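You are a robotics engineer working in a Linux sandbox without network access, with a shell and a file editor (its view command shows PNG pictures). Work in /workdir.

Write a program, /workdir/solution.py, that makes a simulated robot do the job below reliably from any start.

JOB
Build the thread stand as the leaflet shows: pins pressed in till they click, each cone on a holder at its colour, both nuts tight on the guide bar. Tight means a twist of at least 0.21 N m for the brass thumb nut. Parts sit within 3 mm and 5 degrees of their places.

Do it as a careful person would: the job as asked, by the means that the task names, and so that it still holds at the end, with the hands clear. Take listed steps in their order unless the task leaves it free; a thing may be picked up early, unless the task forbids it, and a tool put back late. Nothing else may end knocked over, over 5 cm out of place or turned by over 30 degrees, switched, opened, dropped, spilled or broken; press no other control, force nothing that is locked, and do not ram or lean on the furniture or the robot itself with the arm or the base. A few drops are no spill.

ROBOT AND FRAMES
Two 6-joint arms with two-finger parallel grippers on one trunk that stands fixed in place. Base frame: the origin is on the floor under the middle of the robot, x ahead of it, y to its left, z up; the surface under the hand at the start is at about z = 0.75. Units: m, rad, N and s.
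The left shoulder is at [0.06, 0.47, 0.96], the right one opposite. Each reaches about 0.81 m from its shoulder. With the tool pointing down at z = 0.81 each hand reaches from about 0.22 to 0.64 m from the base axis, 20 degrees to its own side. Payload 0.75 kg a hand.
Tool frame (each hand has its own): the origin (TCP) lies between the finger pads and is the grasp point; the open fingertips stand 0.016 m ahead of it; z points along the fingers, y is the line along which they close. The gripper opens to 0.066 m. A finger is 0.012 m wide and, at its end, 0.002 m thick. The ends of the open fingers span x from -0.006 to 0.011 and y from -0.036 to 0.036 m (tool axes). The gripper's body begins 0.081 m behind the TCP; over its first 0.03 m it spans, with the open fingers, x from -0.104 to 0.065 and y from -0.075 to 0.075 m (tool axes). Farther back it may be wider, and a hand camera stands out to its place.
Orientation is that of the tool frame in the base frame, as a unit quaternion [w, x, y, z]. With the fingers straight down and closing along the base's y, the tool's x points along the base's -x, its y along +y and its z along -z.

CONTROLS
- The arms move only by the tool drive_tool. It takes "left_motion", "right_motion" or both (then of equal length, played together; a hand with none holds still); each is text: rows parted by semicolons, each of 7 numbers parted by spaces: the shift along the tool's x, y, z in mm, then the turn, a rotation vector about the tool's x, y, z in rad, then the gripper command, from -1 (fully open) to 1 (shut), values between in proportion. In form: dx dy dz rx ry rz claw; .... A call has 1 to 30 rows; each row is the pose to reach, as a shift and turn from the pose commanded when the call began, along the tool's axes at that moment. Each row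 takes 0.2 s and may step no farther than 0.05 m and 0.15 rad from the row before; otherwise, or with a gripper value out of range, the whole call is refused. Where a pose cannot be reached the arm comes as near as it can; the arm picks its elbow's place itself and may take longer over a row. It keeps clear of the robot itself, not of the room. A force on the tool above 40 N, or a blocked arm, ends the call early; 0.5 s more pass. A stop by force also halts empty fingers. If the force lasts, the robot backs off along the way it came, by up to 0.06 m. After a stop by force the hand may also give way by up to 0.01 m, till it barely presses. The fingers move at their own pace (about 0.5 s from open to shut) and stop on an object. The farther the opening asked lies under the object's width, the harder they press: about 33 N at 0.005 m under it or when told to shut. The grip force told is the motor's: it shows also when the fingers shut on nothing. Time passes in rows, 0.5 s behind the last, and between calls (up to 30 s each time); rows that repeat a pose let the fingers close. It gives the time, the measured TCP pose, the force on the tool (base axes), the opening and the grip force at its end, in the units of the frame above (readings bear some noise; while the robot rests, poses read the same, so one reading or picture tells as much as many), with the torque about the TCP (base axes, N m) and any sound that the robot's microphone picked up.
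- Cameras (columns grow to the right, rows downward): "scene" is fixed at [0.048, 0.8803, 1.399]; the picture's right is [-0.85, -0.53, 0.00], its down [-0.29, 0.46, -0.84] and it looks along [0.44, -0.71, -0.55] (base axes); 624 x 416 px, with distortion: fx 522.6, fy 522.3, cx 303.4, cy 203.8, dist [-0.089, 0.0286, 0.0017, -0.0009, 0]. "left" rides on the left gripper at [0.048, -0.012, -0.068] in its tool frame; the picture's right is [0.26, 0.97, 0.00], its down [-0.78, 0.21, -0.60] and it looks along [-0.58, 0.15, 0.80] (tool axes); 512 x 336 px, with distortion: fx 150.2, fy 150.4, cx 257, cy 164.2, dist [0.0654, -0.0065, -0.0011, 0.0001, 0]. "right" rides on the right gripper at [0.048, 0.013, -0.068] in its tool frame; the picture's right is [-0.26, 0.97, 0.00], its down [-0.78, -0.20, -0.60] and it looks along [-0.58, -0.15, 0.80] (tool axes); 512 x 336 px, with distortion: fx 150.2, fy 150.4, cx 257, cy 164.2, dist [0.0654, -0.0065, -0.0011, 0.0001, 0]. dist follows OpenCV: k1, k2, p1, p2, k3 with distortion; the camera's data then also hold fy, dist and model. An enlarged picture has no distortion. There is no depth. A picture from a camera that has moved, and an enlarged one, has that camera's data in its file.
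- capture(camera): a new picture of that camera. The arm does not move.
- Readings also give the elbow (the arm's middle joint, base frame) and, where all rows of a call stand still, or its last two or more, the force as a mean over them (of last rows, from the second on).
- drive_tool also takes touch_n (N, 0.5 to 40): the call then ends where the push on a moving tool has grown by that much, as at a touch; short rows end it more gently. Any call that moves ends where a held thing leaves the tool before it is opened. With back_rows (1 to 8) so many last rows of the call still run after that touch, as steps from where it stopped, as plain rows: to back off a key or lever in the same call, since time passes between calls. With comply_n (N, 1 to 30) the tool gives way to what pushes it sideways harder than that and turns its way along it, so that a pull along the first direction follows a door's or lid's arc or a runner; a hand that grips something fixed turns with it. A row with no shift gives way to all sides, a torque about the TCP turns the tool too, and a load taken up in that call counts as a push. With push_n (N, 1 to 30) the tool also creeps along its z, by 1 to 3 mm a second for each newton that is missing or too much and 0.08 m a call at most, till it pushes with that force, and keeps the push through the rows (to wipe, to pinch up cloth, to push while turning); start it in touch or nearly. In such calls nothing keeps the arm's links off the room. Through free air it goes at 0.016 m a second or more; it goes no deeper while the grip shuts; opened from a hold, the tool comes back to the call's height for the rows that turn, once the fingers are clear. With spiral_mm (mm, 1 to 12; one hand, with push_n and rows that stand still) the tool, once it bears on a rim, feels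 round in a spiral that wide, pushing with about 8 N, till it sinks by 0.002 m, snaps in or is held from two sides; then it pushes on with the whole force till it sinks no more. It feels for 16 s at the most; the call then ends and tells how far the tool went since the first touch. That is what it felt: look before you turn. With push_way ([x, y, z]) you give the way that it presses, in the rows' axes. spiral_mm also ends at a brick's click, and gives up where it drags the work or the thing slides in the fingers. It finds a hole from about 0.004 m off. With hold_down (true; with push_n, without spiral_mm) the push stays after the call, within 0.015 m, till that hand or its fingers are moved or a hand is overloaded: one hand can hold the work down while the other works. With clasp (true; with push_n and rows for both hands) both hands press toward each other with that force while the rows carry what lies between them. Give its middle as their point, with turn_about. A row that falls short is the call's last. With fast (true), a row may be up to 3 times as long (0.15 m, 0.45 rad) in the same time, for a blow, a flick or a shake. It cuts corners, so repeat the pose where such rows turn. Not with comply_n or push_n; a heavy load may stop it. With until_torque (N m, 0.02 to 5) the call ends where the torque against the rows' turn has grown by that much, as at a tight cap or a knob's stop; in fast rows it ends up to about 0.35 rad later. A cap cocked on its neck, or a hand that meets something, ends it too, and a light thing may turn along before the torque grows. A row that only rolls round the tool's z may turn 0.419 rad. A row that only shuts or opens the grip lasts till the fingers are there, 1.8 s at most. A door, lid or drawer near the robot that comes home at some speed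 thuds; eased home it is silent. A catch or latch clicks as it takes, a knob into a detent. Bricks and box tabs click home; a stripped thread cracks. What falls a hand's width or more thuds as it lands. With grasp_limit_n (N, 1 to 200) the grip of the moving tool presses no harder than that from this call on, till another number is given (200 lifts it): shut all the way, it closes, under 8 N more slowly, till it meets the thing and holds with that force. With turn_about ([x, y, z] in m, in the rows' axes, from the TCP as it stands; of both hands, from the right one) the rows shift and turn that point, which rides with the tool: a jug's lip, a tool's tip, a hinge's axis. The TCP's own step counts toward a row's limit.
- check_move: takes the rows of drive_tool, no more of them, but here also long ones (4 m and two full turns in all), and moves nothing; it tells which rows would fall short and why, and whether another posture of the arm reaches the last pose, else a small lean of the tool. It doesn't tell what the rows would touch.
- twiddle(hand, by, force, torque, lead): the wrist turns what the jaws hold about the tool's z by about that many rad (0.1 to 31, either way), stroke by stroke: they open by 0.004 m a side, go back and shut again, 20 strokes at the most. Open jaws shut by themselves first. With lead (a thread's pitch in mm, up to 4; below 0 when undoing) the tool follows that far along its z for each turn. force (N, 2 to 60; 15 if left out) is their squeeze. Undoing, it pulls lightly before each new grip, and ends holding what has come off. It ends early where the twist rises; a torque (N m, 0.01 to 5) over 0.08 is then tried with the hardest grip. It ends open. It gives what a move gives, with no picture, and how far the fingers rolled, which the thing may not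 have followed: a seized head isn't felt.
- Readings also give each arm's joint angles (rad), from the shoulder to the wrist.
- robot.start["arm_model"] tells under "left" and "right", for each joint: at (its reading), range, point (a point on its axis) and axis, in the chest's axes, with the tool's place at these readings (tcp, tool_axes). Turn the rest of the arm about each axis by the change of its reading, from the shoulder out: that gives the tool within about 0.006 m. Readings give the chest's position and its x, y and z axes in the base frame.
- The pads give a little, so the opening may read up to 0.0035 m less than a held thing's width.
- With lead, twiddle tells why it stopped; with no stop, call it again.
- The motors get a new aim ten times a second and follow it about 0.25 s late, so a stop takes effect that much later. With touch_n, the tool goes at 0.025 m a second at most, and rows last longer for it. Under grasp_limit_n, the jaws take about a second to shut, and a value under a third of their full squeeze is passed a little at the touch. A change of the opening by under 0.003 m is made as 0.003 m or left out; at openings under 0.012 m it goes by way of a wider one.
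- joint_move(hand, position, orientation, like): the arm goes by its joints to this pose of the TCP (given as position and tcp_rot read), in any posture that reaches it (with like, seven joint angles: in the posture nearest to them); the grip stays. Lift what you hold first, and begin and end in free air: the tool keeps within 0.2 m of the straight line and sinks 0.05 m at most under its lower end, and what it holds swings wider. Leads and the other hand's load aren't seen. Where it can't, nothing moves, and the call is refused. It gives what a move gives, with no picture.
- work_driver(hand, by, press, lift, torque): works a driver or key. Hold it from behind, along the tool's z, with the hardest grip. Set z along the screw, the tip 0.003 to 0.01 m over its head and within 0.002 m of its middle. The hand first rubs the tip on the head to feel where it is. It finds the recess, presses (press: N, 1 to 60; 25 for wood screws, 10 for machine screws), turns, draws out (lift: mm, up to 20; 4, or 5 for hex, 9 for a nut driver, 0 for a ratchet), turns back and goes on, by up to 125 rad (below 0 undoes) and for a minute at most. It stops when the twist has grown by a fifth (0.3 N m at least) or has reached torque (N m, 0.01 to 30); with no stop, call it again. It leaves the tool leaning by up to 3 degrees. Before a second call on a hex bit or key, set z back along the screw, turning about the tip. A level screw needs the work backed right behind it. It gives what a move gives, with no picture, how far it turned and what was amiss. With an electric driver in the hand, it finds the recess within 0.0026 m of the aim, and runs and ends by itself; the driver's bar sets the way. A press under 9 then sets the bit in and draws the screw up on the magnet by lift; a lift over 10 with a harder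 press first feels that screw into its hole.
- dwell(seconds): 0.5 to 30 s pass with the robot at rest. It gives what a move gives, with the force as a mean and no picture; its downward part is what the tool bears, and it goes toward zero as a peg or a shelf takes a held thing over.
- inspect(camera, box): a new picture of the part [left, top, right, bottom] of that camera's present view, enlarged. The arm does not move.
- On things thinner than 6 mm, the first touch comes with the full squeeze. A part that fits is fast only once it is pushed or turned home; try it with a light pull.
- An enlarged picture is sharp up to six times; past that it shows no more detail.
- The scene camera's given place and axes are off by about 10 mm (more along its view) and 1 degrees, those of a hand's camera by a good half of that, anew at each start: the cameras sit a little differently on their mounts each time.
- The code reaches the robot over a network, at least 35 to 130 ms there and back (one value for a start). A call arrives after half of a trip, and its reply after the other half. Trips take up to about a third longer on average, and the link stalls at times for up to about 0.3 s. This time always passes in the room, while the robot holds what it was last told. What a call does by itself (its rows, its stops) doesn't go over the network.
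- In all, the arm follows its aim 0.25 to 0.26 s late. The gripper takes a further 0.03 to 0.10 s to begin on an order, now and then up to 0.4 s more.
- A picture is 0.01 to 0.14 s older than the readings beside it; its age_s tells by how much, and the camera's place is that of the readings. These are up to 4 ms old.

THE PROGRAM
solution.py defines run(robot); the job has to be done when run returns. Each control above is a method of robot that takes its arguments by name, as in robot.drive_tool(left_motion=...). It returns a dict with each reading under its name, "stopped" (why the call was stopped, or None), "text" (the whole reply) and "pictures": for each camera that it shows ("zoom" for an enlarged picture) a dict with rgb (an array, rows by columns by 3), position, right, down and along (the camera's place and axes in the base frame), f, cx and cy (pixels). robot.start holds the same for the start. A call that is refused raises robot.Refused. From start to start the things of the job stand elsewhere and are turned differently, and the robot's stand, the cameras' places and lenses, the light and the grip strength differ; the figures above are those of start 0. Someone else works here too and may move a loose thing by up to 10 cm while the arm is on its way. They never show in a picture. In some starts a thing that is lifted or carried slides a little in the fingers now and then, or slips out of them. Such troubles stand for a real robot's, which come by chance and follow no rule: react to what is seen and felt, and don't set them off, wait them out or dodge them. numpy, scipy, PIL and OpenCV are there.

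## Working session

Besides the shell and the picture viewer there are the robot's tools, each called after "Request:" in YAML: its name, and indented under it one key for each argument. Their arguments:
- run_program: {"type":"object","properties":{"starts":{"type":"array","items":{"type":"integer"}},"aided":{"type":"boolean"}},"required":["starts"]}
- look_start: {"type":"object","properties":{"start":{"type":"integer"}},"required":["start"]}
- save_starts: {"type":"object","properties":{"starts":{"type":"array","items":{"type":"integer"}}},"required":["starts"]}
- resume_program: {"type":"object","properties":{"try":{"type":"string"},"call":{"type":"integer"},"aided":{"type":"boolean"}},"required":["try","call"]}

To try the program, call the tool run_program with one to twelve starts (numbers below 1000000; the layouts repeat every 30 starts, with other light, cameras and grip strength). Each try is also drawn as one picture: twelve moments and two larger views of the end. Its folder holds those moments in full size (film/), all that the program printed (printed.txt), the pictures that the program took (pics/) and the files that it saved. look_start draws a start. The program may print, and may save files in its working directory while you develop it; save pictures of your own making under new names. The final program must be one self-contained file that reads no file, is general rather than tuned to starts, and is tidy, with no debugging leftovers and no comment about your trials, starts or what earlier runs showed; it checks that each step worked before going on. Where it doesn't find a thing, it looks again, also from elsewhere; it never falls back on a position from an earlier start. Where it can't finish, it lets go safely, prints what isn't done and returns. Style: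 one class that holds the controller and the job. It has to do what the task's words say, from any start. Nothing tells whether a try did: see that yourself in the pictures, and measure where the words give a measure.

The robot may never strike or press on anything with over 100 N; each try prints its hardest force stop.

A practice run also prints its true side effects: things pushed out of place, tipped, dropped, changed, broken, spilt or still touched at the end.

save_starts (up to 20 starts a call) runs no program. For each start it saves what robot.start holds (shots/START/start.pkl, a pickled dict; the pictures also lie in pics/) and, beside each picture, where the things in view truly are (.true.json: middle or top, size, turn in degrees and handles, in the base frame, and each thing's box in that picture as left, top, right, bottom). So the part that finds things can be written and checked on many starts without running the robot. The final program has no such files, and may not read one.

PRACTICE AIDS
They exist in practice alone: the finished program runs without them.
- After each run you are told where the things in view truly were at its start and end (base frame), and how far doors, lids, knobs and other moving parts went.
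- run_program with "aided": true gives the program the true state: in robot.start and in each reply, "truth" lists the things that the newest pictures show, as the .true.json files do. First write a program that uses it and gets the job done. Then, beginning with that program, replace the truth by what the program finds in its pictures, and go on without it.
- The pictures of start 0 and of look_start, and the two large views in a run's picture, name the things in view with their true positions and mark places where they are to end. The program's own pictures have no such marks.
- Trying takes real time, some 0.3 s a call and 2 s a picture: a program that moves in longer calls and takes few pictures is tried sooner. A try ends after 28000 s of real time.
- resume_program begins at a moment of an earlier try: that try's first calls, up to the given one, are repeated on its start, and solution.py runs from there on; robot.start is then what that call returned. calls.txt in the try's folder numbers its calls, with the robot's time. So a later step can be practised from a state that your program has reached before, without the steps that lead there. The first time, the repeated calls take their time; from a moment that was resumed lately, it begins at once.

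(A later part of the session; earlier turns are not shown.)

```bash
cd /workdir && ls && wc -l src/*.py dev/*.py && cat src/a1_head.py
```

```text
__pycache__
dev
mk.sh
pics
runs
shots
solution.py
src
start0
truth.txt
v
   224 src/a1_head.py
   183 src/a2_shapes.py
    67 src/a3_space.py
   185 src/b_arm.py
   188 src/c_plan.py
   101 src/d_handle.py
   945 dev/_all.py
    19 dev/e1.py
    22 dev/e10.py
    19 dev/e11.py
    30 dev/e2.py
    37 dev/e3.py
    21 dev/e4.py
    33 dev/e5.py
    20 dev/e6.py
    28 dev/e7.py
    28 dev/e8.py
    28 dev/e9.py
     8 dev/f1.py
    20 dev/f2.py
    15 dev/f3.py
    15 dev/f4.py
    28 dev/fitarm.py
    57 dev/fitbase.py
    18 dev/fitfr.py
    15 dev/kin0.py
     8 dev/lay.py
    43 dev/lib0.py
    14 dev/m1.py
    17 dev/m2.py
    29 dev/m3.py
    12 dev/mont.py
    22 dev/off.py
    26 dev/shapefit.py
    11 dev/show.py
    87 dev/t_common.py
    28 dev/t_run.py
    71 dev/vis0.py
  2722 total
"""Builds the thread stand of the leaflet with two arms, guided by the hand cameras.

Poses are 4 x 4 matrices in the robot's base frame, lengths are in metres.
"""
from itertools import product
from types import SimpleNamespace

import cv2
import numpy as np
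from scipy import ndimage
from scipy.optimize import least_squares
from scipy.spatial.distance import cdist
from scipy.spatial.transform import Rotation

HANDS = ("left", "right")
TABLE = 0.75
UP = np.array([0.0, 0.0, 1.0])
DOWN = np.diag([-1.0, 1.0, -1.0])
OPEN = 0.066

# The arms: readings of the six real joints, and how far each trails its aim
# (rad per N m of weight; rad of friction; rad of friction per N m).
JOINTS = [0, 1, 3, 4, 5, 6]
SAG = np.array([0, 2.55, 2.6, 18, 10, 0]) / 1000
FRICTION = np.array([2.5, 3.2, 3.2, 3.0, 3.6, 3.3]) / 1000
LOAD_FRICTION = np.array([0, 1.5, 1.6, 5, 6, 0]) / 1000
UPPER_ARM, FOREARM, HAND_LENGTH = 0.306, 0.3, 0.2

# Corners of a finger in the tool's frame (mm), y counted from its gripping face.
FINGER = [(x, y, z) for z, half, thick in ((17, 7.5, 4), (-20, 14, 18), (-45, 20, 39), (-62, 22, 39))
          for x in (-half, half) for y in (-0.5, thick)]

# The stand's base, in its own frame: x along it, z up from the table.
PLATE = np.array([0.155, 0.067, 0.016])
HOLES = np.array([[x, -0.013, 0.016] for x in (-0.108, -0.036, 0.036, 0.108)])
MARKS = HOLES * [1, 0, 1] + [0, -0.056, 0]
SOCKETS = np.array([[x, 0.047, 0.056] for x in (-0.135, 0.135)])

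# How each kind of part is handled. grips: heights of the grasp above its foot; pitches: leans of
# the fingers in degrees, the best first; spins: in how many turns it is the same; width: what the
# fingers hold; rise: the lift that frees it; depth: how far it slides into its place.
KINDS = {name: SimpleNamespace(**dict(zip("grips pitches spins width opening rise depth".split(), row)))
         for name, *row in (
    ("pin", [0.066], (20, 10, 30, 38, 46, 55), 24, 0.012, 0.032, 0.04, 0.010),
    ("holder", [0.034], (5, -5, 15, 25, 35, 45), 24, 0.034, 0.056, 0.03, 0.070),
    ("cone", [0.084], (5, -5, 15, 25, 35, 45, 55), 24, 0.044, 0.062, 0.03, 0.066),
    ("mast", [0.15, 0.135], (15, 5, 25, 32), 4, 0.014, 0.036, 0.055, 0.040),
    ("bar", [0.012], (0, 10, 20, 30, 40), 2, 0.024, 0.036, 0.03, 0.020),
    ("nut", [0.021], (0, 10, 20, 30, 40), 24, 0.027, 0.046, 0.03, 0.018))}


def rotation(vector):
    return cv2.Rodrigues(np.array(vector, float))[0]


def rotvec(matrix):
    return Rotation.from_matrix(matrix[:3, :3]).as_rotvec()


def pose(rot=np.eye(3), place=(0, 0, 0)):
    out = np.eye(4)
    out[:3, :3], out[:3, 3] = rot, place
    return out


def from_twist(six):
    return pose(rotation(six[3:6]), six[:3])


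def to_twist(matrix):
    return np.r_[matrix[:3, 3], rotvec(matrix)]


def inverse(matrix):
    return pose(matrix[:3, :3].T, -matrix[:3, :3].T @ matrix[:3, 3])


def apply(matrix, points):
    return np.asarray(points) @ matrix[:3, :3].T + matrix[:3, 3]


def shifted(matrix, shift):
    return pose(matrix[:3, :3], matrix[:3, 3] + shift)


def flat_pose(x, y, yaw, z=TABLE):
    return pose(rotation(UP * yaw), (x, y, z))


def heading(matrix):
    return np.arctan2(matrix[1, 0], matrix[0, 0])


def wrap(angle):
    return (angle + np.pi) % (2 * np.pi) - np.pi


def unit(vector):
    return vector / (np.linalg.norm(vector, axis=-1, keepdims=True) + 1e-12)


def square_up(matrix):
    u, _, vt = np.linalg.svd(matrix)
    return u @ vt


def hand_rotation(yaw, pitch=0.0):
    """Fingers down, the camera looking towards yaw, the fingers leaning that way by pitch."""
    return rotation(UP * yaw) @ rotation([0, -pitch, 0]) @ DOWN


def blend(a, b, t):
    """The pose a share t of the way from a to b."""
    turn = rotvec(b[:3, :3] @ a[:3, :3].T)
    return pose(rotation(turn * t) @ a[:3, :3], a[:3, 3] + t * (b[:3, 3] - a[:3, 3]))


def project(view, points, camera=None):
    """Pixels at which points show in a view."""
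    local = apply(inverse(view.pose if camera is None else camera), points)
    depth = np.maximum(local[..., 2], 1e-4)
    x, y = local[..., 0] / depth, local[..., 1] / depth
    k1, k2, p1, p2 = view.dist[:4]
    r2 = np.minimum(x * x + y * y, 5)
    gain = 1 + k1 * r2 + k2 * r2 * r2
    return np.stack([view.f * (x * gain + 2 * p1 * x * y + p2 * (r2 + 2 * x * x)) + view.cx,
                     view.fy * (y * gain + p1 * (r2 + 2 * y * y) + 2 * p2 * x * y) + view.cy], -1)


def rays(view, pixels):
    lens = np.array([[view.f, 0, view.cx], [0, view.fy, view.cy], [0, 0, 1]])
    flat = cv2.undistortPointsIter(np.array(pixels, float).reshape(-1, 1, 2), lens, view.dist,
                                   None, None, (3, 30, 1e-8))[:, 0]
    return unit(np.c_[flat, np.ones(len(flat))]) @ view.pose[:3, :3].T


def on_level(view, pixels, z):
    """Where the rays through pixels meet the level z."""
    way, eye = rays(view, pixels), view.pose[:3, 3]
    return eye + way * ((z - eye[2]) / np.minimum(way[:, 2], -1e-3))[:, None]


def in_picture(view, pixels, margin=3):
    size = np.array(view.rgb.shape[1::-1])
    return ((pixels > margin) & (pixels < size - 1 - margin)).all(-1)


def sample(image, pixels):
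    grid = np.asarray(pixels, np.float32)
    single = grid.ndim == 2
    grid = np.ascontiguousarray(grid[:, None] if single else grid)
    out = cv2.remap(image, grid, None, cv2.INTER_LINEAR, borderMode=cv2.BORDER_REPLICATE)
    return out[:, 0] if single else out


def line_edge(a, b, count, margin=0.12):
    """An edge is an array of rows: a point on it and its direction there."""
    a, b = np.array(a, float), np.array(b, float)
    share = np.linspace(margin, 1 - margin, count)[:, None]
    return np.c_[a + (b - a) * share, np.tile(unit(b - a), (count, 1))]


def box_edge(centre, half, counts, sense=1, margin=0.15):
    """A level rectangle; with sense 1 its inside lies to the left, seen from above."""
    corners = np.array(centre) + np.array([[-1, -1, 0], [1, -1, 0], [1, 1, 0], [-1, 1, 0]]) * [*half[:2], 0]
    sides = [line_edge(corners[i], corners[(i + 1) % 4], counts[i % 2], margin) for i in range(4)]
    return np.vstack(sides) * [1, 1, 1, sense, sense, sense]


def ring_edge(centre, radius, count, sense=1):
    """A level circle; with sense 1 its inside lies to the left, seen from above."""
    angle = np.arange(count) * 2 * np.pi / count
    out = np.c_[np.cos(angle), np.sin(angle), 0 * angle]
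    return np.c_[np.array(centre) + radius * out, sense * np.cross(UP, out)]


def moved_edge(matrix, edge):
    return np.c_[apply(matrix, edge[:, :3]), edge[:, 3:] @ matrix[:3, :3].T]


def edge_pixels(view, edge, camera=None):
    """An edge's pixels, and its normals there, which point to its left."""
    pixels = project(view, edge[:, :3], camera)
    along = unit(project(view, edge[:, :3] + 1e-4 * edge[:, 3:], camera) - pixels)
    return pixels, np.c_[along[:, 1], -along[:, 0]]


def find_steps(image, pixels, normals, reach):
    """The steepest rise of the image along each normal (of a colour image: its steepest change)."""
    offsets = np.arange(-reach - 2, reach + 2.01, 0.5)
    along = np.c_[-normals[:, 1], normals[:, 0]]
    grid = pixels[:, None] + normals[:, None] * offsets[None, :, None]
    profile = sum(sample(image, grid + k * along[:, None]) for k in (-1, 0, 1)) / 3
    slope = 2 * ndimage.gaussian_filter1d(profile, 1.6, axis=1, order=1)
    if slope.ndim == 3:
        slope = np.linalg.norm(slope, axis=2)
    peak = np.zeros(slope.shape, bool)
    peak[:, 4:-4] = (slope[:, 4:-4] >= slope[:, 3:-5]) & (slope[:, 4:-4] >= slope[:, 5:-3])
    score = np.maximum(slope, 0) * peak * np.exp(-0.5 * (offsets / reach) ** 2)
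    best = np.clip(score.argmax(1), 1, len(offsets) - 2)
    row = np.arange(len(pixels))
    before, top, after = slope[row, best - 1], slope[row, best], slope[row, best + 1]
    strength = top * (score[row, best] > 0)
    fine = np.clip(0.25 * (before - after) / np.minimum(before - 2 * top + after, -1e-6), -0.5, 0.5)
    return pixels + normals * (offsets[best] + fine)[:, None], strength


def base_edges():
    """The edges of the base, with its light faces to their left."""
    edges = [box_edge((0, 0, PLATE[2]), PLATE, (30, 14), margin=0.04)]
    edges += [box_edge(mark, (0.01985, 0.00685), (6, 4), -1) for mark in MARKS]
    edges += [ring_edge(hole, 0.0037, 10, -1) for hole in HOLES]
    for socket in SOCKETS:
        edges += [box_edge(socket, (0.014, 0.014), (5, 5)), box_edge(socket, (0.0073, 0.0073), (4, 4), -1)]
    return np.vstack(edges)


class Unfinished(Exception):
    """A step of the job could not be done."""


class Setback(Unfinished):
    """A step went wrong in a way that another try may put right."""
```

```bash
cd /workdir && cat src/a2_shapes.py src/a3_space.py
```

```text
# -------------------------------------------------------------------- shapes of the parts

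def make_shape(profile, rings=(), spacing=0.004):
    """A solid from its sections (z, half width, squareness[, half length]) in mm, foot first.

    rings are circles (x, z, radius, facing up or down) on its flat faces.
    """
    table = np.array([(*row, row[1])[:4] if len(row) > 2 else (*row, 0, row[1]) for row in profile], float)
    z, half_y, square, half_x = (table * [0.001, 0.001, 1, 0.001]).T
    angle = np.arange(32) * np.pi / 16
    circle = np.c_[np.cos(angle), np.sin(angle)]
    outline = np.where(square[:, None, None] > 0, circle / np.abs(circle).max(1)[:, None], circle)
    grid = np.dstack([outline * np.c_[half_x, half_y][:, None], np.tile(z[:, None], 32)])
    ahead = np.roll(grid, -1, 1)
    faces = unit(np.cross(ahead[:-1] - grid[1:], ahead[1:] - grid[:-1]))
    capped = np.concatenate([np.tile(-UP, (1, 32, 1)), faces, np.tile(UP, (1, 32, 1))])
    segments = np.vstack([np.dstack([grid, ahead, capped[:-1], capped[1:]]).reshape(-1, 12),
                          np.dstack([grid[:-1], grid[1:], np.roll(faces, 1, 1), faces]).reshape(-1, 12)])
    edges = []
    for a, b, one, other in segments.reshape(-1, 4, 3):
        count = int(np.ceil(np.linalg.norm(b - a) / spacing))
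        if count and one @ other < 0.9999:
            edge = line_edge(a, b, count, 0.5 / count)
            edges.append(np.c_[edge, np.tile(np.r_[one, other, np.linalg.norm(b - a) / count], (count, 1))])
    for x, height, radius, facing in rings:
        edge = ring_edge(np.array([x, 0, height]) / 1000, radius / 1000, 24)
        edges.append(np.c_[edge, np.tile(np.r_[facing * UP, -facing * UP * 1e-3, radius / 3800], (24, 1))])
    return SimpleNamespace(z=z + 1e-7 * np.arange(len(z)), half_x=half_x, half_y=half_y, square=square,
                           height=z[-1], edges=np.vstack(edges), grid=grid)


def inside(shape, points, skin):
    """Whether points, in the shape's frame, lie deeper in it than skin."""
    x, y, z = np.moveaxis(points, -1, 0)
    deep = np.ones(z.shape, bool)
    for level in (z - skin, z + skin):
        u = np.abs(x) / np.maximum(np.interp(level, shape.z, shape.half_x, 0, 0) - skin, 1e-9)
        v = np.abs(y) / np.maximum(np.interp(level, shape.z, shape.half_y, 0, 0) - skin, 1e-9)
        deep &= np.where(np.interp(level, shape.z, shape.square) > 0.5, np.maximum(u, v), np.hypot(u, v)) < 1
    return deep


def visible_edges(shape, place, eye):
    """The outlines and sharp edges of a shape at a place as seen from eye, and the length of each."""
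    edges = shape.edges
    sight = unit(apply(inverse(place), eye) - edges[:, :3])
    one, other = (sight * edges[:, 6:9]).sum(1) > 0, (sight * edges[:, 9:12]).sum(1) > 0
    sharp = (edges[:, 6:9] * edges[:, 9:12]).sum(1) < 0.78
    painted = np.linalg.norm(edges[:, 9:12], axis=1) < 0.5
    keep = np.where(painted, one, (one != other) | (sharp & one))
    edges, sight = edges[keep], sight[keep]
    steps = np.geomspace(0.0006, 0.12, 30)
    clear = ~inside(shape, edges[:, None, :3] + sight[:, None] * steps[:, None], 0.0002).any(1)
    return moved_edge(place, edges[clear, :6]), edges[clear, 12]


SHAPES = {
    "pin": make_shape([(0, 2.3), (1.2, 3.5), (10, 3.5), (10, 6), (75.7, 6), (80, 4)], spacing=0.002),
    "holder": make_shape([(0, 30), (4, 30), (4, 19.8), (39.5, 16.6), (43, 14)], [(0, 43, 6.45, 1), (0, 0, 6.45, -1)]),
    "cone": make_shape([(0, 26.7), (9, 24.2), (11.3, 27.3), (21, 27.2), (95.8, 18.5), (95.8, 14.9), (106, 13.8)],
                       [(0, 106, 11.3, 1), (0, 0, 24, -1)]),
    "mast": make_shape([(0, 7, 1), (185.8, 7, 1), (185.8, 3), (204.5, 3), (206, 2.15)]),
    "bar": make_shape([(0, 12, 1, 150), (8, 12, 1, 150)],
                      [(x, 8, 4, 1) for x in (-135, 135)] + [(x, 8, 7, 1) for x in (-99, -33, 33, 99)], 0.008),
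    "nut": make_shape([(0, 8), (5.2, 8), (7.6, 13.7), (16.4, 13.7), (17.5, 12.7)],
                      [(0, 17.5, 3.3, 1), (0, 0, 3.3, -1)], 0.002),
}


# -------------------------------------------------------------------- fitting shapes to pictures

def finger_mask(view):
    """The pixels that the gripper's own fingers cover."""
    mask = np.zeros(view.rgb.shape[:2], np.uint8)
    outline = np.array(FINGER) / 1000
    for side in (-1, 1):
        points = apply(view.tool, (outline + [0, view.gap / 2, 0]) * [1, side, 1])
        hull = cv2.convexHull(np.clip(project(view, points), -5000, 5000).astype(np.int32))
        cv2.fillConvexPoly(mask, hull, 1)
    return mask


def edge_distances(view):
    """For each of 8 directions, how many pixels it is to the nearest edge that runs that way."""
    if not hasattr(view, "distances"):
        smooth = cv2.GaussianBlur(view.rgb, (0, 0), 1.1)
        gx, gy = (cv2.Sobel(smooth, cv2.CV_32F, k, 1 - k) for k in (1, 0))
        xx, yy, xy = ((a * b).sum(2) for a, b in ((gx, gx), (gy, gy), (gx, gy)))
        angle, size = 0.5 * np.arctan2(2 * xy, xx - yy), 4 * np.sqrt(xx + yy)
        floor = max(np.percentile(size, 25), 6)
        edges = cv2.Canny((size * np.cos(angle)).astype(np.int16), (size * np.sin(angle)).astype(np.int16),
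                          2.5 * floor, 5 * floor, L2gradient=True) > 0
        view.noise = floor / 32
        view.distances = np.array([
            cv2.distanceTransform((~(edges & (np.cos(2 * angle - k * np.pi / 4) > 0.77))).astype(np.uint8),
                                  cv2.DIST_L2, 3) for k in range(8)])
    return view.distances


def usable_edges(view, shape, place, balls):
    """The edges of a shape that a view can show, past the fingers and the balls, with their weights."""
    eye = view.pose[:3, 3]
    edge, length = visible_edges(shape, place, eye)
    pixels = project(view, edge[:, :3])
    if not hasattr(view, "fingers"):
        view.fingers = finger_mask(view)
    keep = in_picture(view, pixels) & (apply(inverse(view.pose), edge[:, :3])[:, 2] > 0.02)
    keep[keep] = view.fingers[tuple(pixels[keep, ::-1].astype(int).T)] == 0
    if len(balls):
        sight, depth = unit(edge[:, :3] - eye), np.linalg.norm(edge[:, :3] - eye, axis=1)
        along = sight @ (balls[:, :3] - eye).T
        miss = ((balls[:, :3] - eye) ** 2).sum(1) - along ** 2
        keep &= ~((miss < balls[:, 3] ** 2) & (along > 0) & (along < depth[:, None] - balls[:, 3])).any(1)
    edge, length = edge[keep], length[keep]
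    span = np.linalg.norm(project(view, edge[:, :3] + edge[:, 3:] * length[:, None]) - pixels[keep], axis=1)
    return edge, np.minimum(span / 5, 1)


def fit_shape(views, shape, guess, frame, spread, balls=(), seed=0):
    """The pose of a shape near guess that best explains the edges in the views.

    spread tells how far it may lie off, along and about the axes of frame. The result holds the
    pose, the share of the shape's edges that were found there, and how many these are.
    """
    random, spread = np.random.default_rng(seed), np.array(spread, float)

    def placed(x):
        return frame @ from_twist(x * spread) @ inverse(frame) @ guess

    def linearised(x):
        rows = []
        for view in views:
            edge, weight = usable_edges(view, shape, placed(x), balls)
            pixels, normals = edge_pixels(view, edge)
            local = apply(inverse(placed(x)), edge[:, :3])
            slopes = [(project(view, apply(placed(x + d), local)) - pixels) / 0.01 for d in 0.01 * np.eye(6)]
            if len(edge):
                rows.append((view, pixels, normals, np.stack(slopes, -1), weight))
        return rows

    x, cloud = np.zeros(6), random.normal(size=(2400, 6)) * 1.2
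    for shrink in 0.6 ** np.arange(7):
        rows, cost, total = linearised(x), np.zeros(len(cloud)), 1e-9
        for view, pixels, normals, slopes, weight in rows:
            pick = random.permutation(len(pixels))[:130]
            maps = edge_distances(view)
            way = np.round(np.arctan2(normals[pick, 1], normals[pick, 0]) * 8 / np.pi).astype(int) % 8
            moved = (pixels[pick, :, None] + slopes[pick] @ (cloud - x).T + 0.5).astype(int)
            distance = maps[way[:, None], np.clip(moved[:, 1], 0, maps.shape[1] - 1),
                            np.clip(moved[:, 0], 0, maps.shape[2] - 1)]
            limit = np.clip(0.5 * shrink * np.sqrt((slopes ** 2).sum(2).mean()), 2.5, 14)
            cost += weight[pick] @ np.minimum(distance / limit, 1)
            total += weight[pick].sum()
        best = cloud[np.argsort(cost / total + 0.004 * (cloud ** 2).sum(1))[:40]]
        x = best[0]
        cloud = np.vstack([best, best[random.integers(0, 40, 900)] + 0.3 * shrink * random.normal(size=(900, 6))
                           + 0.3 * (best[random.integers(0, 40, 900)] - best[random.integers(0, 40, 900)])])

    share, count, doubt = 0.0, 0.0, np.eye(6)
    for reach in (3, 2, 2):
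        rows = linearised(x)
        if not rows:
            break
        miss, slope, weight, strong = [], [], [], []
        for view, pixels, normals, slopes, weights in rows:
            found, strength = find_steps(view.rgb, pixels, normals, reach)
            miss.append(((found - pixels) * normals).sum(1))
            slope.append((slopes * normals[:, :, None]).sum(1))
            weight.append(weights)
            strong.append(strength > 2.5 * view.noise)
        miss, slope, weight, strong = (np.concatenate(rows) for rows in (miss, slope, weight, strong))
        step = np.zeros(6)
        for _ in range(5):
            trust = weight * strong / (1 + ((miss - slope @ step) / (0.35 * reach)) ** 2) ** 2
            doubt = np.linalg.inv(slope.T @ (slope * trust[:, None]) + np.eye(6))
            step = doubt @ (slope.T @ (trust * miss) - x)
        x = x + step
        count = (weight * strong * (np.abs(miss - slope @ step) < 1.2)).sum()
        share = count / (weight.sum() + 1e-9)
    return SimpleNamespace(pose=placed(x), share=share, count=count, strain=np.linalg.norm(x * (spread > 0)),
                           doubt=np.sqrt(np.diag(doubt)) * spread)


# -------------------------------------------------------------------- room to move in

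def column(radius, low, high, top_radius=None):
    """Balls (x, y, z, radius) that fill a column about the z axis, from mm."""
    top_radius = radius if top_radius is None else top_radius
    count = int(np.ceil((high - low) / radius)) + 1
    z, size = np.linspace(low, high, count), np.linspace(radius, top_radius, count)
    return np.c_[0 * z, 0 * z, z, size] / 1000


def moved_balls(matrix, balls):
    return np.c_[apply(matrix, balls[:, :3]), balls[:, 3]]


BALLS = {
    "pin": column(6.5, 6, 75),
    "holder": np.vstack([column(19, 19, 27), np.c_[ring_edge((0, 0, 0.004), 0.026, 16)[:, :3], np.full(16, 0.004)]]),
    "cone": np.vstack([column(27, 24, 90, 18), np.c_[ring_edge((0, 0, 0.008), 0.02, 10)[:, :3], np.full(10, 0.008)]]),
    "mast": np.vstack([column(9.5, 9, 180), column(4, 190, 203)]),
    "bar": np.array([[x, y, 0.004, 0.007] for x in np.linspace(-0.144, 0.144, 25) for y in (-0.006, 0.006)]),
    "nut": np.array([[0, 0, 0.006, 0.012]]),
    "socket": column(18, 20, 42),
}


def gripper_boxes(gap):
    """Boxes (low corner, high corner) that enclose the gripper, in the tool's frame."""
    boxes = [(-104, -75, -111, 65, 75, -81), (-104, -50, -215, 45, 50, -111), (30, -30, -100, 65, 30, -67)]
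    for low, high, half, thick in ((2, 16, 8, 7), (-12, 2, 11, 13), (-32, -12, 16, 25), (-81, -32, 24, 40)):
        inner, outer = gap * 500, gap * 500 + thick
        boxes += [(-half, inner, low, half, outer, high), (-half, -outer, low, half, -inner, high)]
    return np.array(boxes).reshape(-1, 2, 3) / 1000


def box_distance(points, low, high):
    beyond = np.maximum(low - points, points - high)
    return np.linalg.norm(np.maximum(beyond, 0), axis=-1) + np.minimum(beyond.max(-1), 0)


def slab(place, low, high):
    """A block that stands on the table, from its corners in mm in the frame of place."""
    return SimpleNamespace(place=place, low=np.array([*low, -100]) / 1000, high=np.array(high) / 1000)


ROBOT_BODY = [slab(pose(), (-300, -600), (160, 600, 828)), slab(pose(), (-50, -570), (145, -370, 875)),
              slab(pose(), (-50, 370), (145, 570, 875))]


def slab_distance(slabs, points):
    distance = points[..., 2] - TABLE
    for block in slabs:
        distance = np.minimum(distance, box_distance(apply(inverse(block.place), points), block.low, block.high))
    return distance


def tool_angles(tool):
    """Yaw, pitch and roll of a tool; with no roll as for hand_rotation."""
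    yaw, pitch, roll = Rotation.from_matrix(tool[:3, :3] @ DOWN).as_euler("ZYX")
    return np.array([yaw, -pitch, roll])


def eased(count):
    """Shares of a way, one a row, that start and end gently."""
    t = np.arange(1, count + 1) / count
    return t - 0.7 * np.sin(2 * np.pi * t) / (2 * np.pi)
```

```bash
cd /workdir && cat src/b_arm.py src/c_plan.py
```

```text
class ThreadStandBuilder:
    """The controller of both arms, and the job."""

    def __init__(self, robot):
        self.robot = robot
        self.reading = robot.start
        self.arms = {hand: self.new_arm(hand) for hand in HANDS}
        self.base = None
        self.parts, self.fixtures = [], []

    # ---------------------------------------------------------------- kinematics

    def new_arm(self, hand):
        start = self.robot.start
        model = start["arm_model"][hand]
        chest = pose(square_up(np.array(start["chest axes"]).T), start["chest position"])
        tool = chest @ pose(square_up(np.array(model["tool_axes"]).T), model["tcp"])
        picture = start["pictures"][hand]
        return SimpleNamespace(
            hand=hand, side=1 if hand == "left" else -1, rest_tool=tool,
            rest=np.array(model["at"])[JOINTS], limits=np.array(model["range"])[JOINTS],
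            points=apply(chest, np.array(model["point"])[JOINTS]),
            axes=unit(np.array(model["axis"])[JOINTS]) @ chest[:3, :3].T,
            nominal_mount=inverse(self.read_tool(hand)) @ self.read_camera(picture),
            mount=np.zeros(6), offsets=np.zeros(6), sense=np.zeros(6), aim=None, claw=-1.0,
            sightings=[], held=None, in_hand=None, parked=False, parking=False)

    def read_tool(self, hand):
        w, x, y, z = self.reading[hand + "_tcp_rot"]
        return pose(Rotation.from_quat([x, y, z, w]).as_matrix(), self.reading[hand + "_position"])

    @staticmethod
    def read_camera(picture):
        axes = np.array([picture["right"], picture["down"], picture["along"]]).T
        return pose(square_up(axes), picture["position"])

    @staticmethod
    def chain(arm, angles):
        """The tool's pose at these joint angles, with a point on each joint's axis, and the axes."""
        rot, place, points, axes = np.eye(3), np.zeros(3), [], []
        for point, axis, turn in zip(arm.points, arm.axes, angles - arm.rest):
            points.append(rot @ point + place)
            axes.append(rot @ axis)
            rot = rot @ rotation(axis * turn)
            place = points[-1] - rot @ point
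        return pose(rot, place) @ arm.rest_tool, np.array(points), np.array(axes)

    def solve(self, arm, target, angles):
        """The joint angles near the given ones that put the tool at target, or None."""
        for _ in range(30):
            tool, points, axes = self.chain(arm, angles)
            error = np.r_[target[:3, 3] - tool[:3, 3], rotvec(target[:3, :3] @ tool[:3, :3].T)]
            if np.abs(error).max() < 2e-6:
                return angles
            jacobian = np.c_[np.cross(axes, tool[:3, 3] - points), axes].T
            step = np.linalg.solve(jacobian.T @ jacobian + 1e-7 * np.eye(6), jacobian.T @ error)
            angles = angles + step * min(1.0, 0.5 / np.abs(step).max())
        return None

    def motor_angles(self, arm, tool=None):
        """The motors' angles, finer than they are read, from a read pose of the tool."""
        coarse = np.array(self.reading[arm.hand + "_joint angles"])[JOINTS]
        fine = self.solve(arm, self.read_tool(arm.hand) if tool is None else tool, coarse)
        return coarse if fine is None else fine

    def tool(self, arm):
        """Where the tool truly is."""
        return self.chain(arm, self.motor_angles(arm) + arm.offsets)[0]

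    def lag(self, arm, angles, sense, push=0.0):
        """How far the joints rest from their aims after moving in the given senses, pushing down so hard."""
        tool, points, axes = self.chain(arm, angles)
        weights = [(7.85, (points[1] + points[2]) / 2, 2), (7.85, (points[2] + points[4]) / 2, 3),
                   (8.83, apply(tool, (0.005, 0, -0.11)), 6), (-push, tool[:3, 3], 6)]
        torque = np.zeros(6)
        for weight, centre, joints in weights:
            torque[:joints] += (axes * np.cross(centre - points, -weight * UP)).sum(1)[:joints]
        return SAG * torque - sense * (FRICTION + LOAD_FRICTION * np.abs(torque))

    # ---------------------------------------------------------------- motion

    def call(self, control, **arguments):
        reply = getattr(self.robot, control)(**arguments)
        if "left_position" in reply:
            self.reading = reply
        return reply

    def gap(self, arm):
        return self.reading[arm.hand + "_finger_gap"]

    def force(self, arm):
        return np.array(self.reading.get(arm.hand + "_mean force") or self.reading[arm.hand + "_ft_force"])

    def rows(self, arm, twists):
        text = "; ".join(" ".join(f"{value:.5f}" for value in (*(row[:3] * 1000), *row[3:], arm.claw))
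                         for row in twists)
        return {arm.hand + "_motion": text}

    def guess_aim(self, arm):
        """Estimates the pose that is commanded from where the joints have come to rest."""
        angles = self.motor_angles(arm)
        arm.aim = self.chain(arm, angles - self.lag(arm, angles, arm.sense))[0]

    def follow(self, arm, path, hold=0, pushes=None, **options):
        """Drives through true poses, one a row, leading each joint by its sag and friction."""
        if arm.aim is None:
            self.guess_aim(arm)
        angles, aims, senses, sense = self.motor_angles(arm), [], [], arm.sense
        for target, push in zip(path, np.zeros(len(path)) if pushes is None else pushes):
            solved = self.solve(arm, target, angles + arm.offsets)
            if solved is None:
                raise Setback(f"the {arm.hand} arm does not reach {np.round(target[:3, 3], 3)}")
            step = solved - arm.offsets - angles
            sense = np.clip(sense + step / 0.001, -1, 1)
            angles = angles + step
            aims.append(self.chain(arm, angles - self.lag(arm, angles, sense, push))[0])
            senses.append(sense)
        aims, senses = aims + aims[-1:] * hold, senses + senses[-1:] * hold
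        while aims:
            twists, last = [], np.zeros(6)
            while aims and len(twists) < 30:
                row = to_twist(inverse(arm.aim) @ aims[0])
                size = max(np.linalg.norm(row[:3] - last[:3]) / 0.049, np.linalg.norm(row[3:] - last[3:]) / 0.145)
                if twists and np.linalg.norm(row[3:]) > 2.8:
                    break
                last = row if size <= 1 else last + (row - last) / np.ceil(size)
                twists.append(last)
                if size <= 1:
                    aims.pop(0)
                    arm.sense = senses.pop(0)
            reply = self.call("drive_tool", **self.rows(arm, twists), **options)
            arm.aim = arm.aim @ from_twist(last)
            if reply["stopped"] or "out of reach" in reply["text"]:
                arm.aim = None
                break
        return reply

    def line(self, start, target, step):
        turn = np.linalg.norm(rotvec(inverse(start) @ target))
        count = int(np.ceil(max(np.linalg.norm(target[:3, 3] - start[:3, 3]) / step, turn / 0.1) - 1e-3))
        return [blend(start, target, t) for t in eased(count + (count > 1))]

    def move(self, arm, *targets, step=0.035, **options):
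        """Straight lines through the targets."""
        path = [self.tool(arm)]
        for target in targets:
            path += self.line(path[-1], target, step)
        before = self.motor_angles(arm)
        reply = self.follow(arm, path[1:] or path, **options)
        self.note_rest(arm, before)
        return reply

    def note_rest(self, arm, before):
        """After a move through free air, draws the tracked aim towards what the joints show."""
        if arm.aim is not None:
            tracked = arm.aim
            self.guess_aim(arm)
            far = np.abs(to_twist(inverse(tracked) @ arm.aim) / [1, 1, 1, 3, 3, 3]).max() > 0.008
            arm.aim = blend(tracked, arm.aim, 1.0 if far else 0.3)

    def grip(self, arm, gap, **options):
        """Opens or shuts the fingers to a gap."""
        arm.claw = float(np.clip(1 - 2 * gap / OPEN, -1, 1))
        return self.call("drive_tool", **self.rows(arm, [np.zeros(6)] * 3), **options)

    # ---------------------------------------------------------------- pictures

    def camera(self, arm, angles, offsets=None, mount=None):
        offsets, mount = (arm.offsets, arm.mount) if offsets is None else (offsets, mount)
        return self.chain(arm, angles + offsets)[0] @ from_twist(mount) @ arm.nominal_mount

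    def view(self, arm, box=None):
        """A picture of a hand's camera, or of a part of it enlarged, with its true pose."""
        if box is None:
            picture = self.robot.capture(camera=arm.hand)["pictures"][arm.hand]
        else:
            picture = self.robot.inspect(camera=arm.hand, box=[int(v) for v in box])["pictures"]["zoom"]
        angles = self.motor_angles(arm, self.read_camera(picture) @ inverse(arm.nominal_mount))
        return SimpleNamespace(
            rgb=picture["rgb"].astype(np.float32), f=picture["f"], fy=picture.get("fy", picture["f"]),
            cx=picture["cx"], cy=picture["cy"], dist=np.array(picture.get("dist", np.zeros(5)), float),
            angles=angles, pose=self.camera(arm, angles), tool=self.chain(arm, angles + arm.offsets)[0],
            gap=self.gap(arm), hand=arm.hand)


    # ---------------------------------------------------------------- planning

    @staticmethod
    def posture(arm, tools):
        """For poses of the tool: how awkward each is (inf if out of reach), the elbow and the wrist."""
        fingers, closing = tools[:, :3, 2], tools[:, :3, 1]
        shoulder, wrist = arm.points[1], tools[:, :3, 3] - HAND_LENGTH * fingers
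        span = np.linalg.norm(wrist - shoulder, axis=1)
        way, across = unit(wrist - shoulder), unit(np.cross(UP, wrist - shoulder))
        along = (UPPER_ARM ** 2 - FOREARM ** 2 + span ** 2) / (2 * span)
        rise = np.sqrt(np.maximum(UPPER_ARM ** 2 - along ** 2, 0))
        elbow = shoulder + way * along[:, None] + np.cross(way, across) * rise[:, None]
        forearm = unit(wrist - elbow)
        hinge = unit(np.cross(forearm, fingers))
        bend = np.arccos(np.clip((forearm * fingers).sum(1), -1, 1))
        roll = np.arccos(np.clip((hinge * across).sum(1), -1, 1))
        twist = np.arccos(np.clip((hinge * closing).sum(1), -1, 1))
        cost = (np.maximum(span - 0.55, 0) / 0.035) ** 2 + (np.maximum(0.6 - bend, 0) / 0.25) ** 2
        cost += 0.3 * roll ** 2 + 0.08 * twist ** 2 + (np.maximum(0.25 - span, 0) / 0.05) ** 2
        possible = (span < 0.592) & (span > 0.16) & (bend > 0.25) & (bend < 2.08) & (roll < 1.7) & (twist < 2.8)
        return np.where(possible, cost, np.inf), elbow, wrist

    def balls(self, but=(), finished=False):
        """What stands about, as balls; with finished, as it will when the stand is built."""
        found = [moved_balls(shifted(self.base, apply(self.base, socket * [1, 1, 0]) - self.base[:3, 3]),
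                             BALLS["socket"]) for socket in SOCKETS if self.base is not None and "base" not in but]
        for part in self.parts:
            if not any(part is other for other in but) and part.pose is not None:
                found.append(moved_balls(part.pose, BALLS[part.kind]))
        if finished:
            found += [moved_balls(place, BALLS[kind]) for kind in ("cone", "mast", "bar") for place in self.places(kind)]
        return np.vstack([np.zeros((0, 4)), *found])

    def slabs(self):
        blocks = ROBOT_BODY + self.fixtures
        if self.base is not None:
            blocks.append(slab(self.base, -1000 * PLATE[:2], 1000 * PLATE))
        return blocks

    def clearance(self, arm, tools, gap, balls, load=None):
        """How far arm, gripper and the balls of its load stay from everything, at each pose."""
        boxes, slabs = gripper_boxes(gap), self.slabs()
        _, elbow, wrist = self.posture(arm, tools)
        corners = np.stack([boxes[:, [i, j, k], [0, 1, 2]] for i in (0, 1) for j in (0, 1) for k in (0, 1)], 1)
        corners = np.einsum("nij,mj->nmi", tools[:, :3, :3], corners.reshape(-1, 3)) + tools[:, None, :3, 3]
        room = slab_distance(slabs, corners).min(1) + 0.004
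        near = np.linalg.norm(balls[None, :, :3] - tools[:, None, :3, 3], axis=2).min(0) < 0.3
        if near.any():
            local = np.einsum("nji,nmj->nmi", tools[:, :3, :3], balls[None, near, :3] - tools[:, None, :3, 3])
            for low, high in boxes:
                room = np.minimum(room, (box_distance(local, low, high) - balls[near, 3]).min(1))
        carried = np.stack([np.c_[wrist + (elbow - wrist) * t, np.full(len(tools), 0.04)]
                            for t in np.linspace(0, 1, 8)], 1)
        if load is not None:
            held = np.einsum("nij,mj->nmi", tools[:, :3, :3], load[:, :3]) + tools[:, None, :3, 3]
            carried = np.hstack([carried, np.dstack([held, np.tile(load[:, 3], (len(tools), 1))])])
        room = np.minimum(room, (slab_distance(slabs, carried[..., :3]) - carried[..., 3]).min(1))
        if len(balls):
            apart = cdist(carried[..., :3].reshape(-1, 3), balls[:, :3]) - balls[:, 3]
            room = np.minimum(room, (apart.min(1).reshape(len(tools), -1) - carried[..., 3]).min(1))
        return room

    def raised(self, arm, tool, z):
        """The tool lifted to z, and drawn towards the shoulder as far as its reach demands."""
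        lifted = shifted(tool, UP * max(z - tool[2, 3], 0))
        span = apply(lifted, (0, 0, -HAND_LENGTH)) - arm.points[1]
        limit = max(np.linalg.norm(apply(tool, (0, 0, -HAND_LENGTH)) - arm.points[1]), 0.575)
        spare = np.sqrt(max(limit ** 2 - span[2] ** 2, 0.01)) - np.linalg.norm(span[:2])
        return shifted(lifted, unit(span * [1, 1, 0]) * min(spare, 0))

    @staticmethod
    def sweep(arm, start, goal, step):
        """Poses from start to goal that swing round the shoulder and keep the wrist within its range."""
        ends = []
        for tool in (start, goal):
            wrist = apply(tool, (0, 0, -HAND_LENGTH)) - arm.points[1]
            azimuth, (yaw, pitch, roll) = np.arctan2(wrist[1], wrist[0]), tool_angles(tool)
            ends.append(np.array([azimuth, np.linalg.norm(wrist[:2]), wrist[2], wrap(yaw - azimuth), pitch, roll]))
        turn = abs(ends[1][0] + ends[1][3] - ends[0][0] - ends[0][3]) + np.abs(ends[1] - ends[0])[4:].sum()
        count = int(np.ceil(max(np.linalg.norm(goal[:3, 3] - start[:3, 3]) / step, turn / 0.1, 1)))
        path = []
        for t in eased(count + 1):
            azimuth, radius, height, yaw, pitch, roll = ends[0] + t * (ends[1] - ends[0])
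            rot = Rotation.from_euler("ZYX", [azimuth + yaw, -pitch, roll]).as_matrix() @ DOWN
            wrist = arm.points[1] + [radius * np.cos(azimuth), radius * np.sin(azimuth), height]
            path.append(pose(rot, wrist + HAND_LENGTH * rot[:, 2]))
        return path

    def route(self, arm, goal, step):
        """The lowest way to goal, up, across and down, that is clear of everything."""
        start, part = self.tool(arm), arm.held
        balls = self.balls([part])
        load = None if part is None else moved_balls(arm.in_hand, BALLS[part.kind])
        best = None
        for lift in np.arange(0, 0.36, 0.025):
            z = min(start[2, 3], goal[2, 3]) + lift
            high_start, high_goal = self.raised(arm, start, z), self.raised(arm, goal, z)
            across = self.sweep(arm, high_start, high_goal, step)
            path = np.array([start, *self.line(start, high_start, step), *across, *self.line(high_goal, goal, step)])
            checked = np.array([blend(a, b, t) for a, b in zip(path, path[1:]) for t in (0, 0.5)] + [goal])
            room = self.clearance(arm, checked, self.gap(arm), balls, load)
            from_ends = [np.linalg.norm(checked[:, :2, 3] - end[:2, 3], axis=1) for end in (start, goal)]
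            wanted = np.minimum.reduce([room[0] + 0.4 * from_ends[0] - 0.004, room[-1] + 0.4 * from_ends[1] - 0.004,
                                        np.full(len(room), 0.03)])
            lack = (wanted - room).max() + 0.01 * np.isinf(self.posture(arm, path)[0][1:-1]).mean()
            if best is None or lack < best[0] - 0.001:
                best = lack, path
            if lack <= 0:
                break
        return best

    def travel(self, arm, goal, step=0.03):
        """Goes to a pose through free air, the other arm out of the way."""
        other = self.arms[HANDS[arm.hand == "left"]]
        if other.held is None and not other.parked and not arm.parking:
            self.park(other)
        lack, path = self.route(arm, goal, step)
        if lack > 0.028:
            raise Setback(f"the {arm.hand} arm has no clear way to {np.round(goal[:3, 3], 3)}")
        before, arm.parked = self.motor_angles(arm), False
        self.follow(arm, path[1:])
        self.note_rest(arm, before)

    def park(self, arm):
        arm.parking = True
        self.travel(arm, pose(hand_rotation(-0.3 * arm.side), (0.33, 0.42 * arm.side, 1.08)))
        arm.parked, arm.parking = True, False

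    def tool_costs(self, arm, tools, gap, balls, rise):
        """What it costs to bring the tool down by rise to each of these poses."""
        above = tools.copy()
        above[:, 2, 3] += rise
        cost = np.maximum(self.posture(arm, tools)[0], self.posture(arm, above)[0])
        cost += 12 * tools[:, 2, 1] ** 2 + np.where(tools[:, 2, 2] > -0.4, np.inf, 0)
        chosen = np.flatnonzero(np.isfinite(cost))
        if len(chosen):
            room = self.clearance(arm, tools[chosen], gap, balls)
            cost[chosen] += (np.maximum(0.018 - room, 0) / 0.009) ** 2 + np.where(room < -0.006, np.inf, 0)
        return cost

    def clear_of_robot(self, arm, tool):
        """Asks the robot whether it would bring the tool this near to its own body."""
        if tool[0, 3] > 0.32:
            return True
        if arm.aim is None:
            self.guess_aim(arm)
        angles, rows = self.motor_angles(arm) + arm.offsets, []
        high = self.raised(arm, tool, 1.0)
        for target in (*self.sweep(arm, self.tool(arm), high, 0.1), shifted(tool, (-0.003, 0, -0.003))):
            angles = self.solve(arm, target, angles)
            if angles is None:
                return True
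            rows.append(to_twist(inverse(arm.aim) @ self.chain(arm, angles - arm.offsets)[0]))
        return "robot's body" not in self.robot.check_move(**self.rows(arm, rows[::-4][::-1][:-1] + rows[-2:]))["text"]

    def transfers(self, part, origin, goal, pitches=None, hands=HANDS, finished=False):
        """For each arm and lean of the fingers, the costs of all turns at origin and at goal."""
        kind, balls, options = KINDS[part.kind], self.balls([part], finished), []
        spins = np.arange(kind.spins) * 2 * np.pi / kind.spins
        rolls = (0, -0.2, 0.2) if part.kind == "bar" else (0,)
        for hand, height, pitch, roll in product(hands, kind.grips, pitches or kind.pitches, rolls):
            arm, lean = self.arms[hand], rotation([roll, 0, 0])
            grasps = np.array([pose(hand_rotation(spin, np.radians(pitch)) @ lean, UP * height) for spin in spins])
            effort = ((pitch - kind.pitches[0]) / 26) ** 2 + 0.5 * kind.grips.index(height)
            take = effort + self.tool_costs(arm, origin @ grasps, kind.opening, balls, kind.rise)
            if np.isfinite(take).any():
                put = self.tool_costs(arm, goal @ grasps, kind.opening, balls, kind.depth + 0.015)
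                options.append(SimpleNamespace(arm=arm, grasps=grasps, spins=spins, take=take, put=put))
        return options

    def plan_transfer(self, part, origin, goal, confirm=True, **limits):
        """The cheapest way for one arm to take a part from origin to goal."""
        options = self.transfers(part, origin, goal, **limits)
        for _ in range(25 if options else 0):
            best = min(options, key=lambda option: option.take.min() + option.put.min())
            take, put = best.take.argmin(), best.put.argmin()
            cost = best.take[take] + best.put[put]
            if np.isinf(cost):
                break
            if confirm and not self.clear_of_robot(best.arm, origin @ best.grasps[take]):
                best.take[take] = np.inf
            elif confirm and not self.clear_of_robot(best.arm, goal @ best.grasps[put]):
                best.put[put] = np.inf
            else:
                return SimpleNamespace(cost=cost, arm=best.arm, grasp=best.grasps[take],
                                       spin=best.spins[put] - best.spins[take])
        return SimpleNamespace(cost=np.inf)
```

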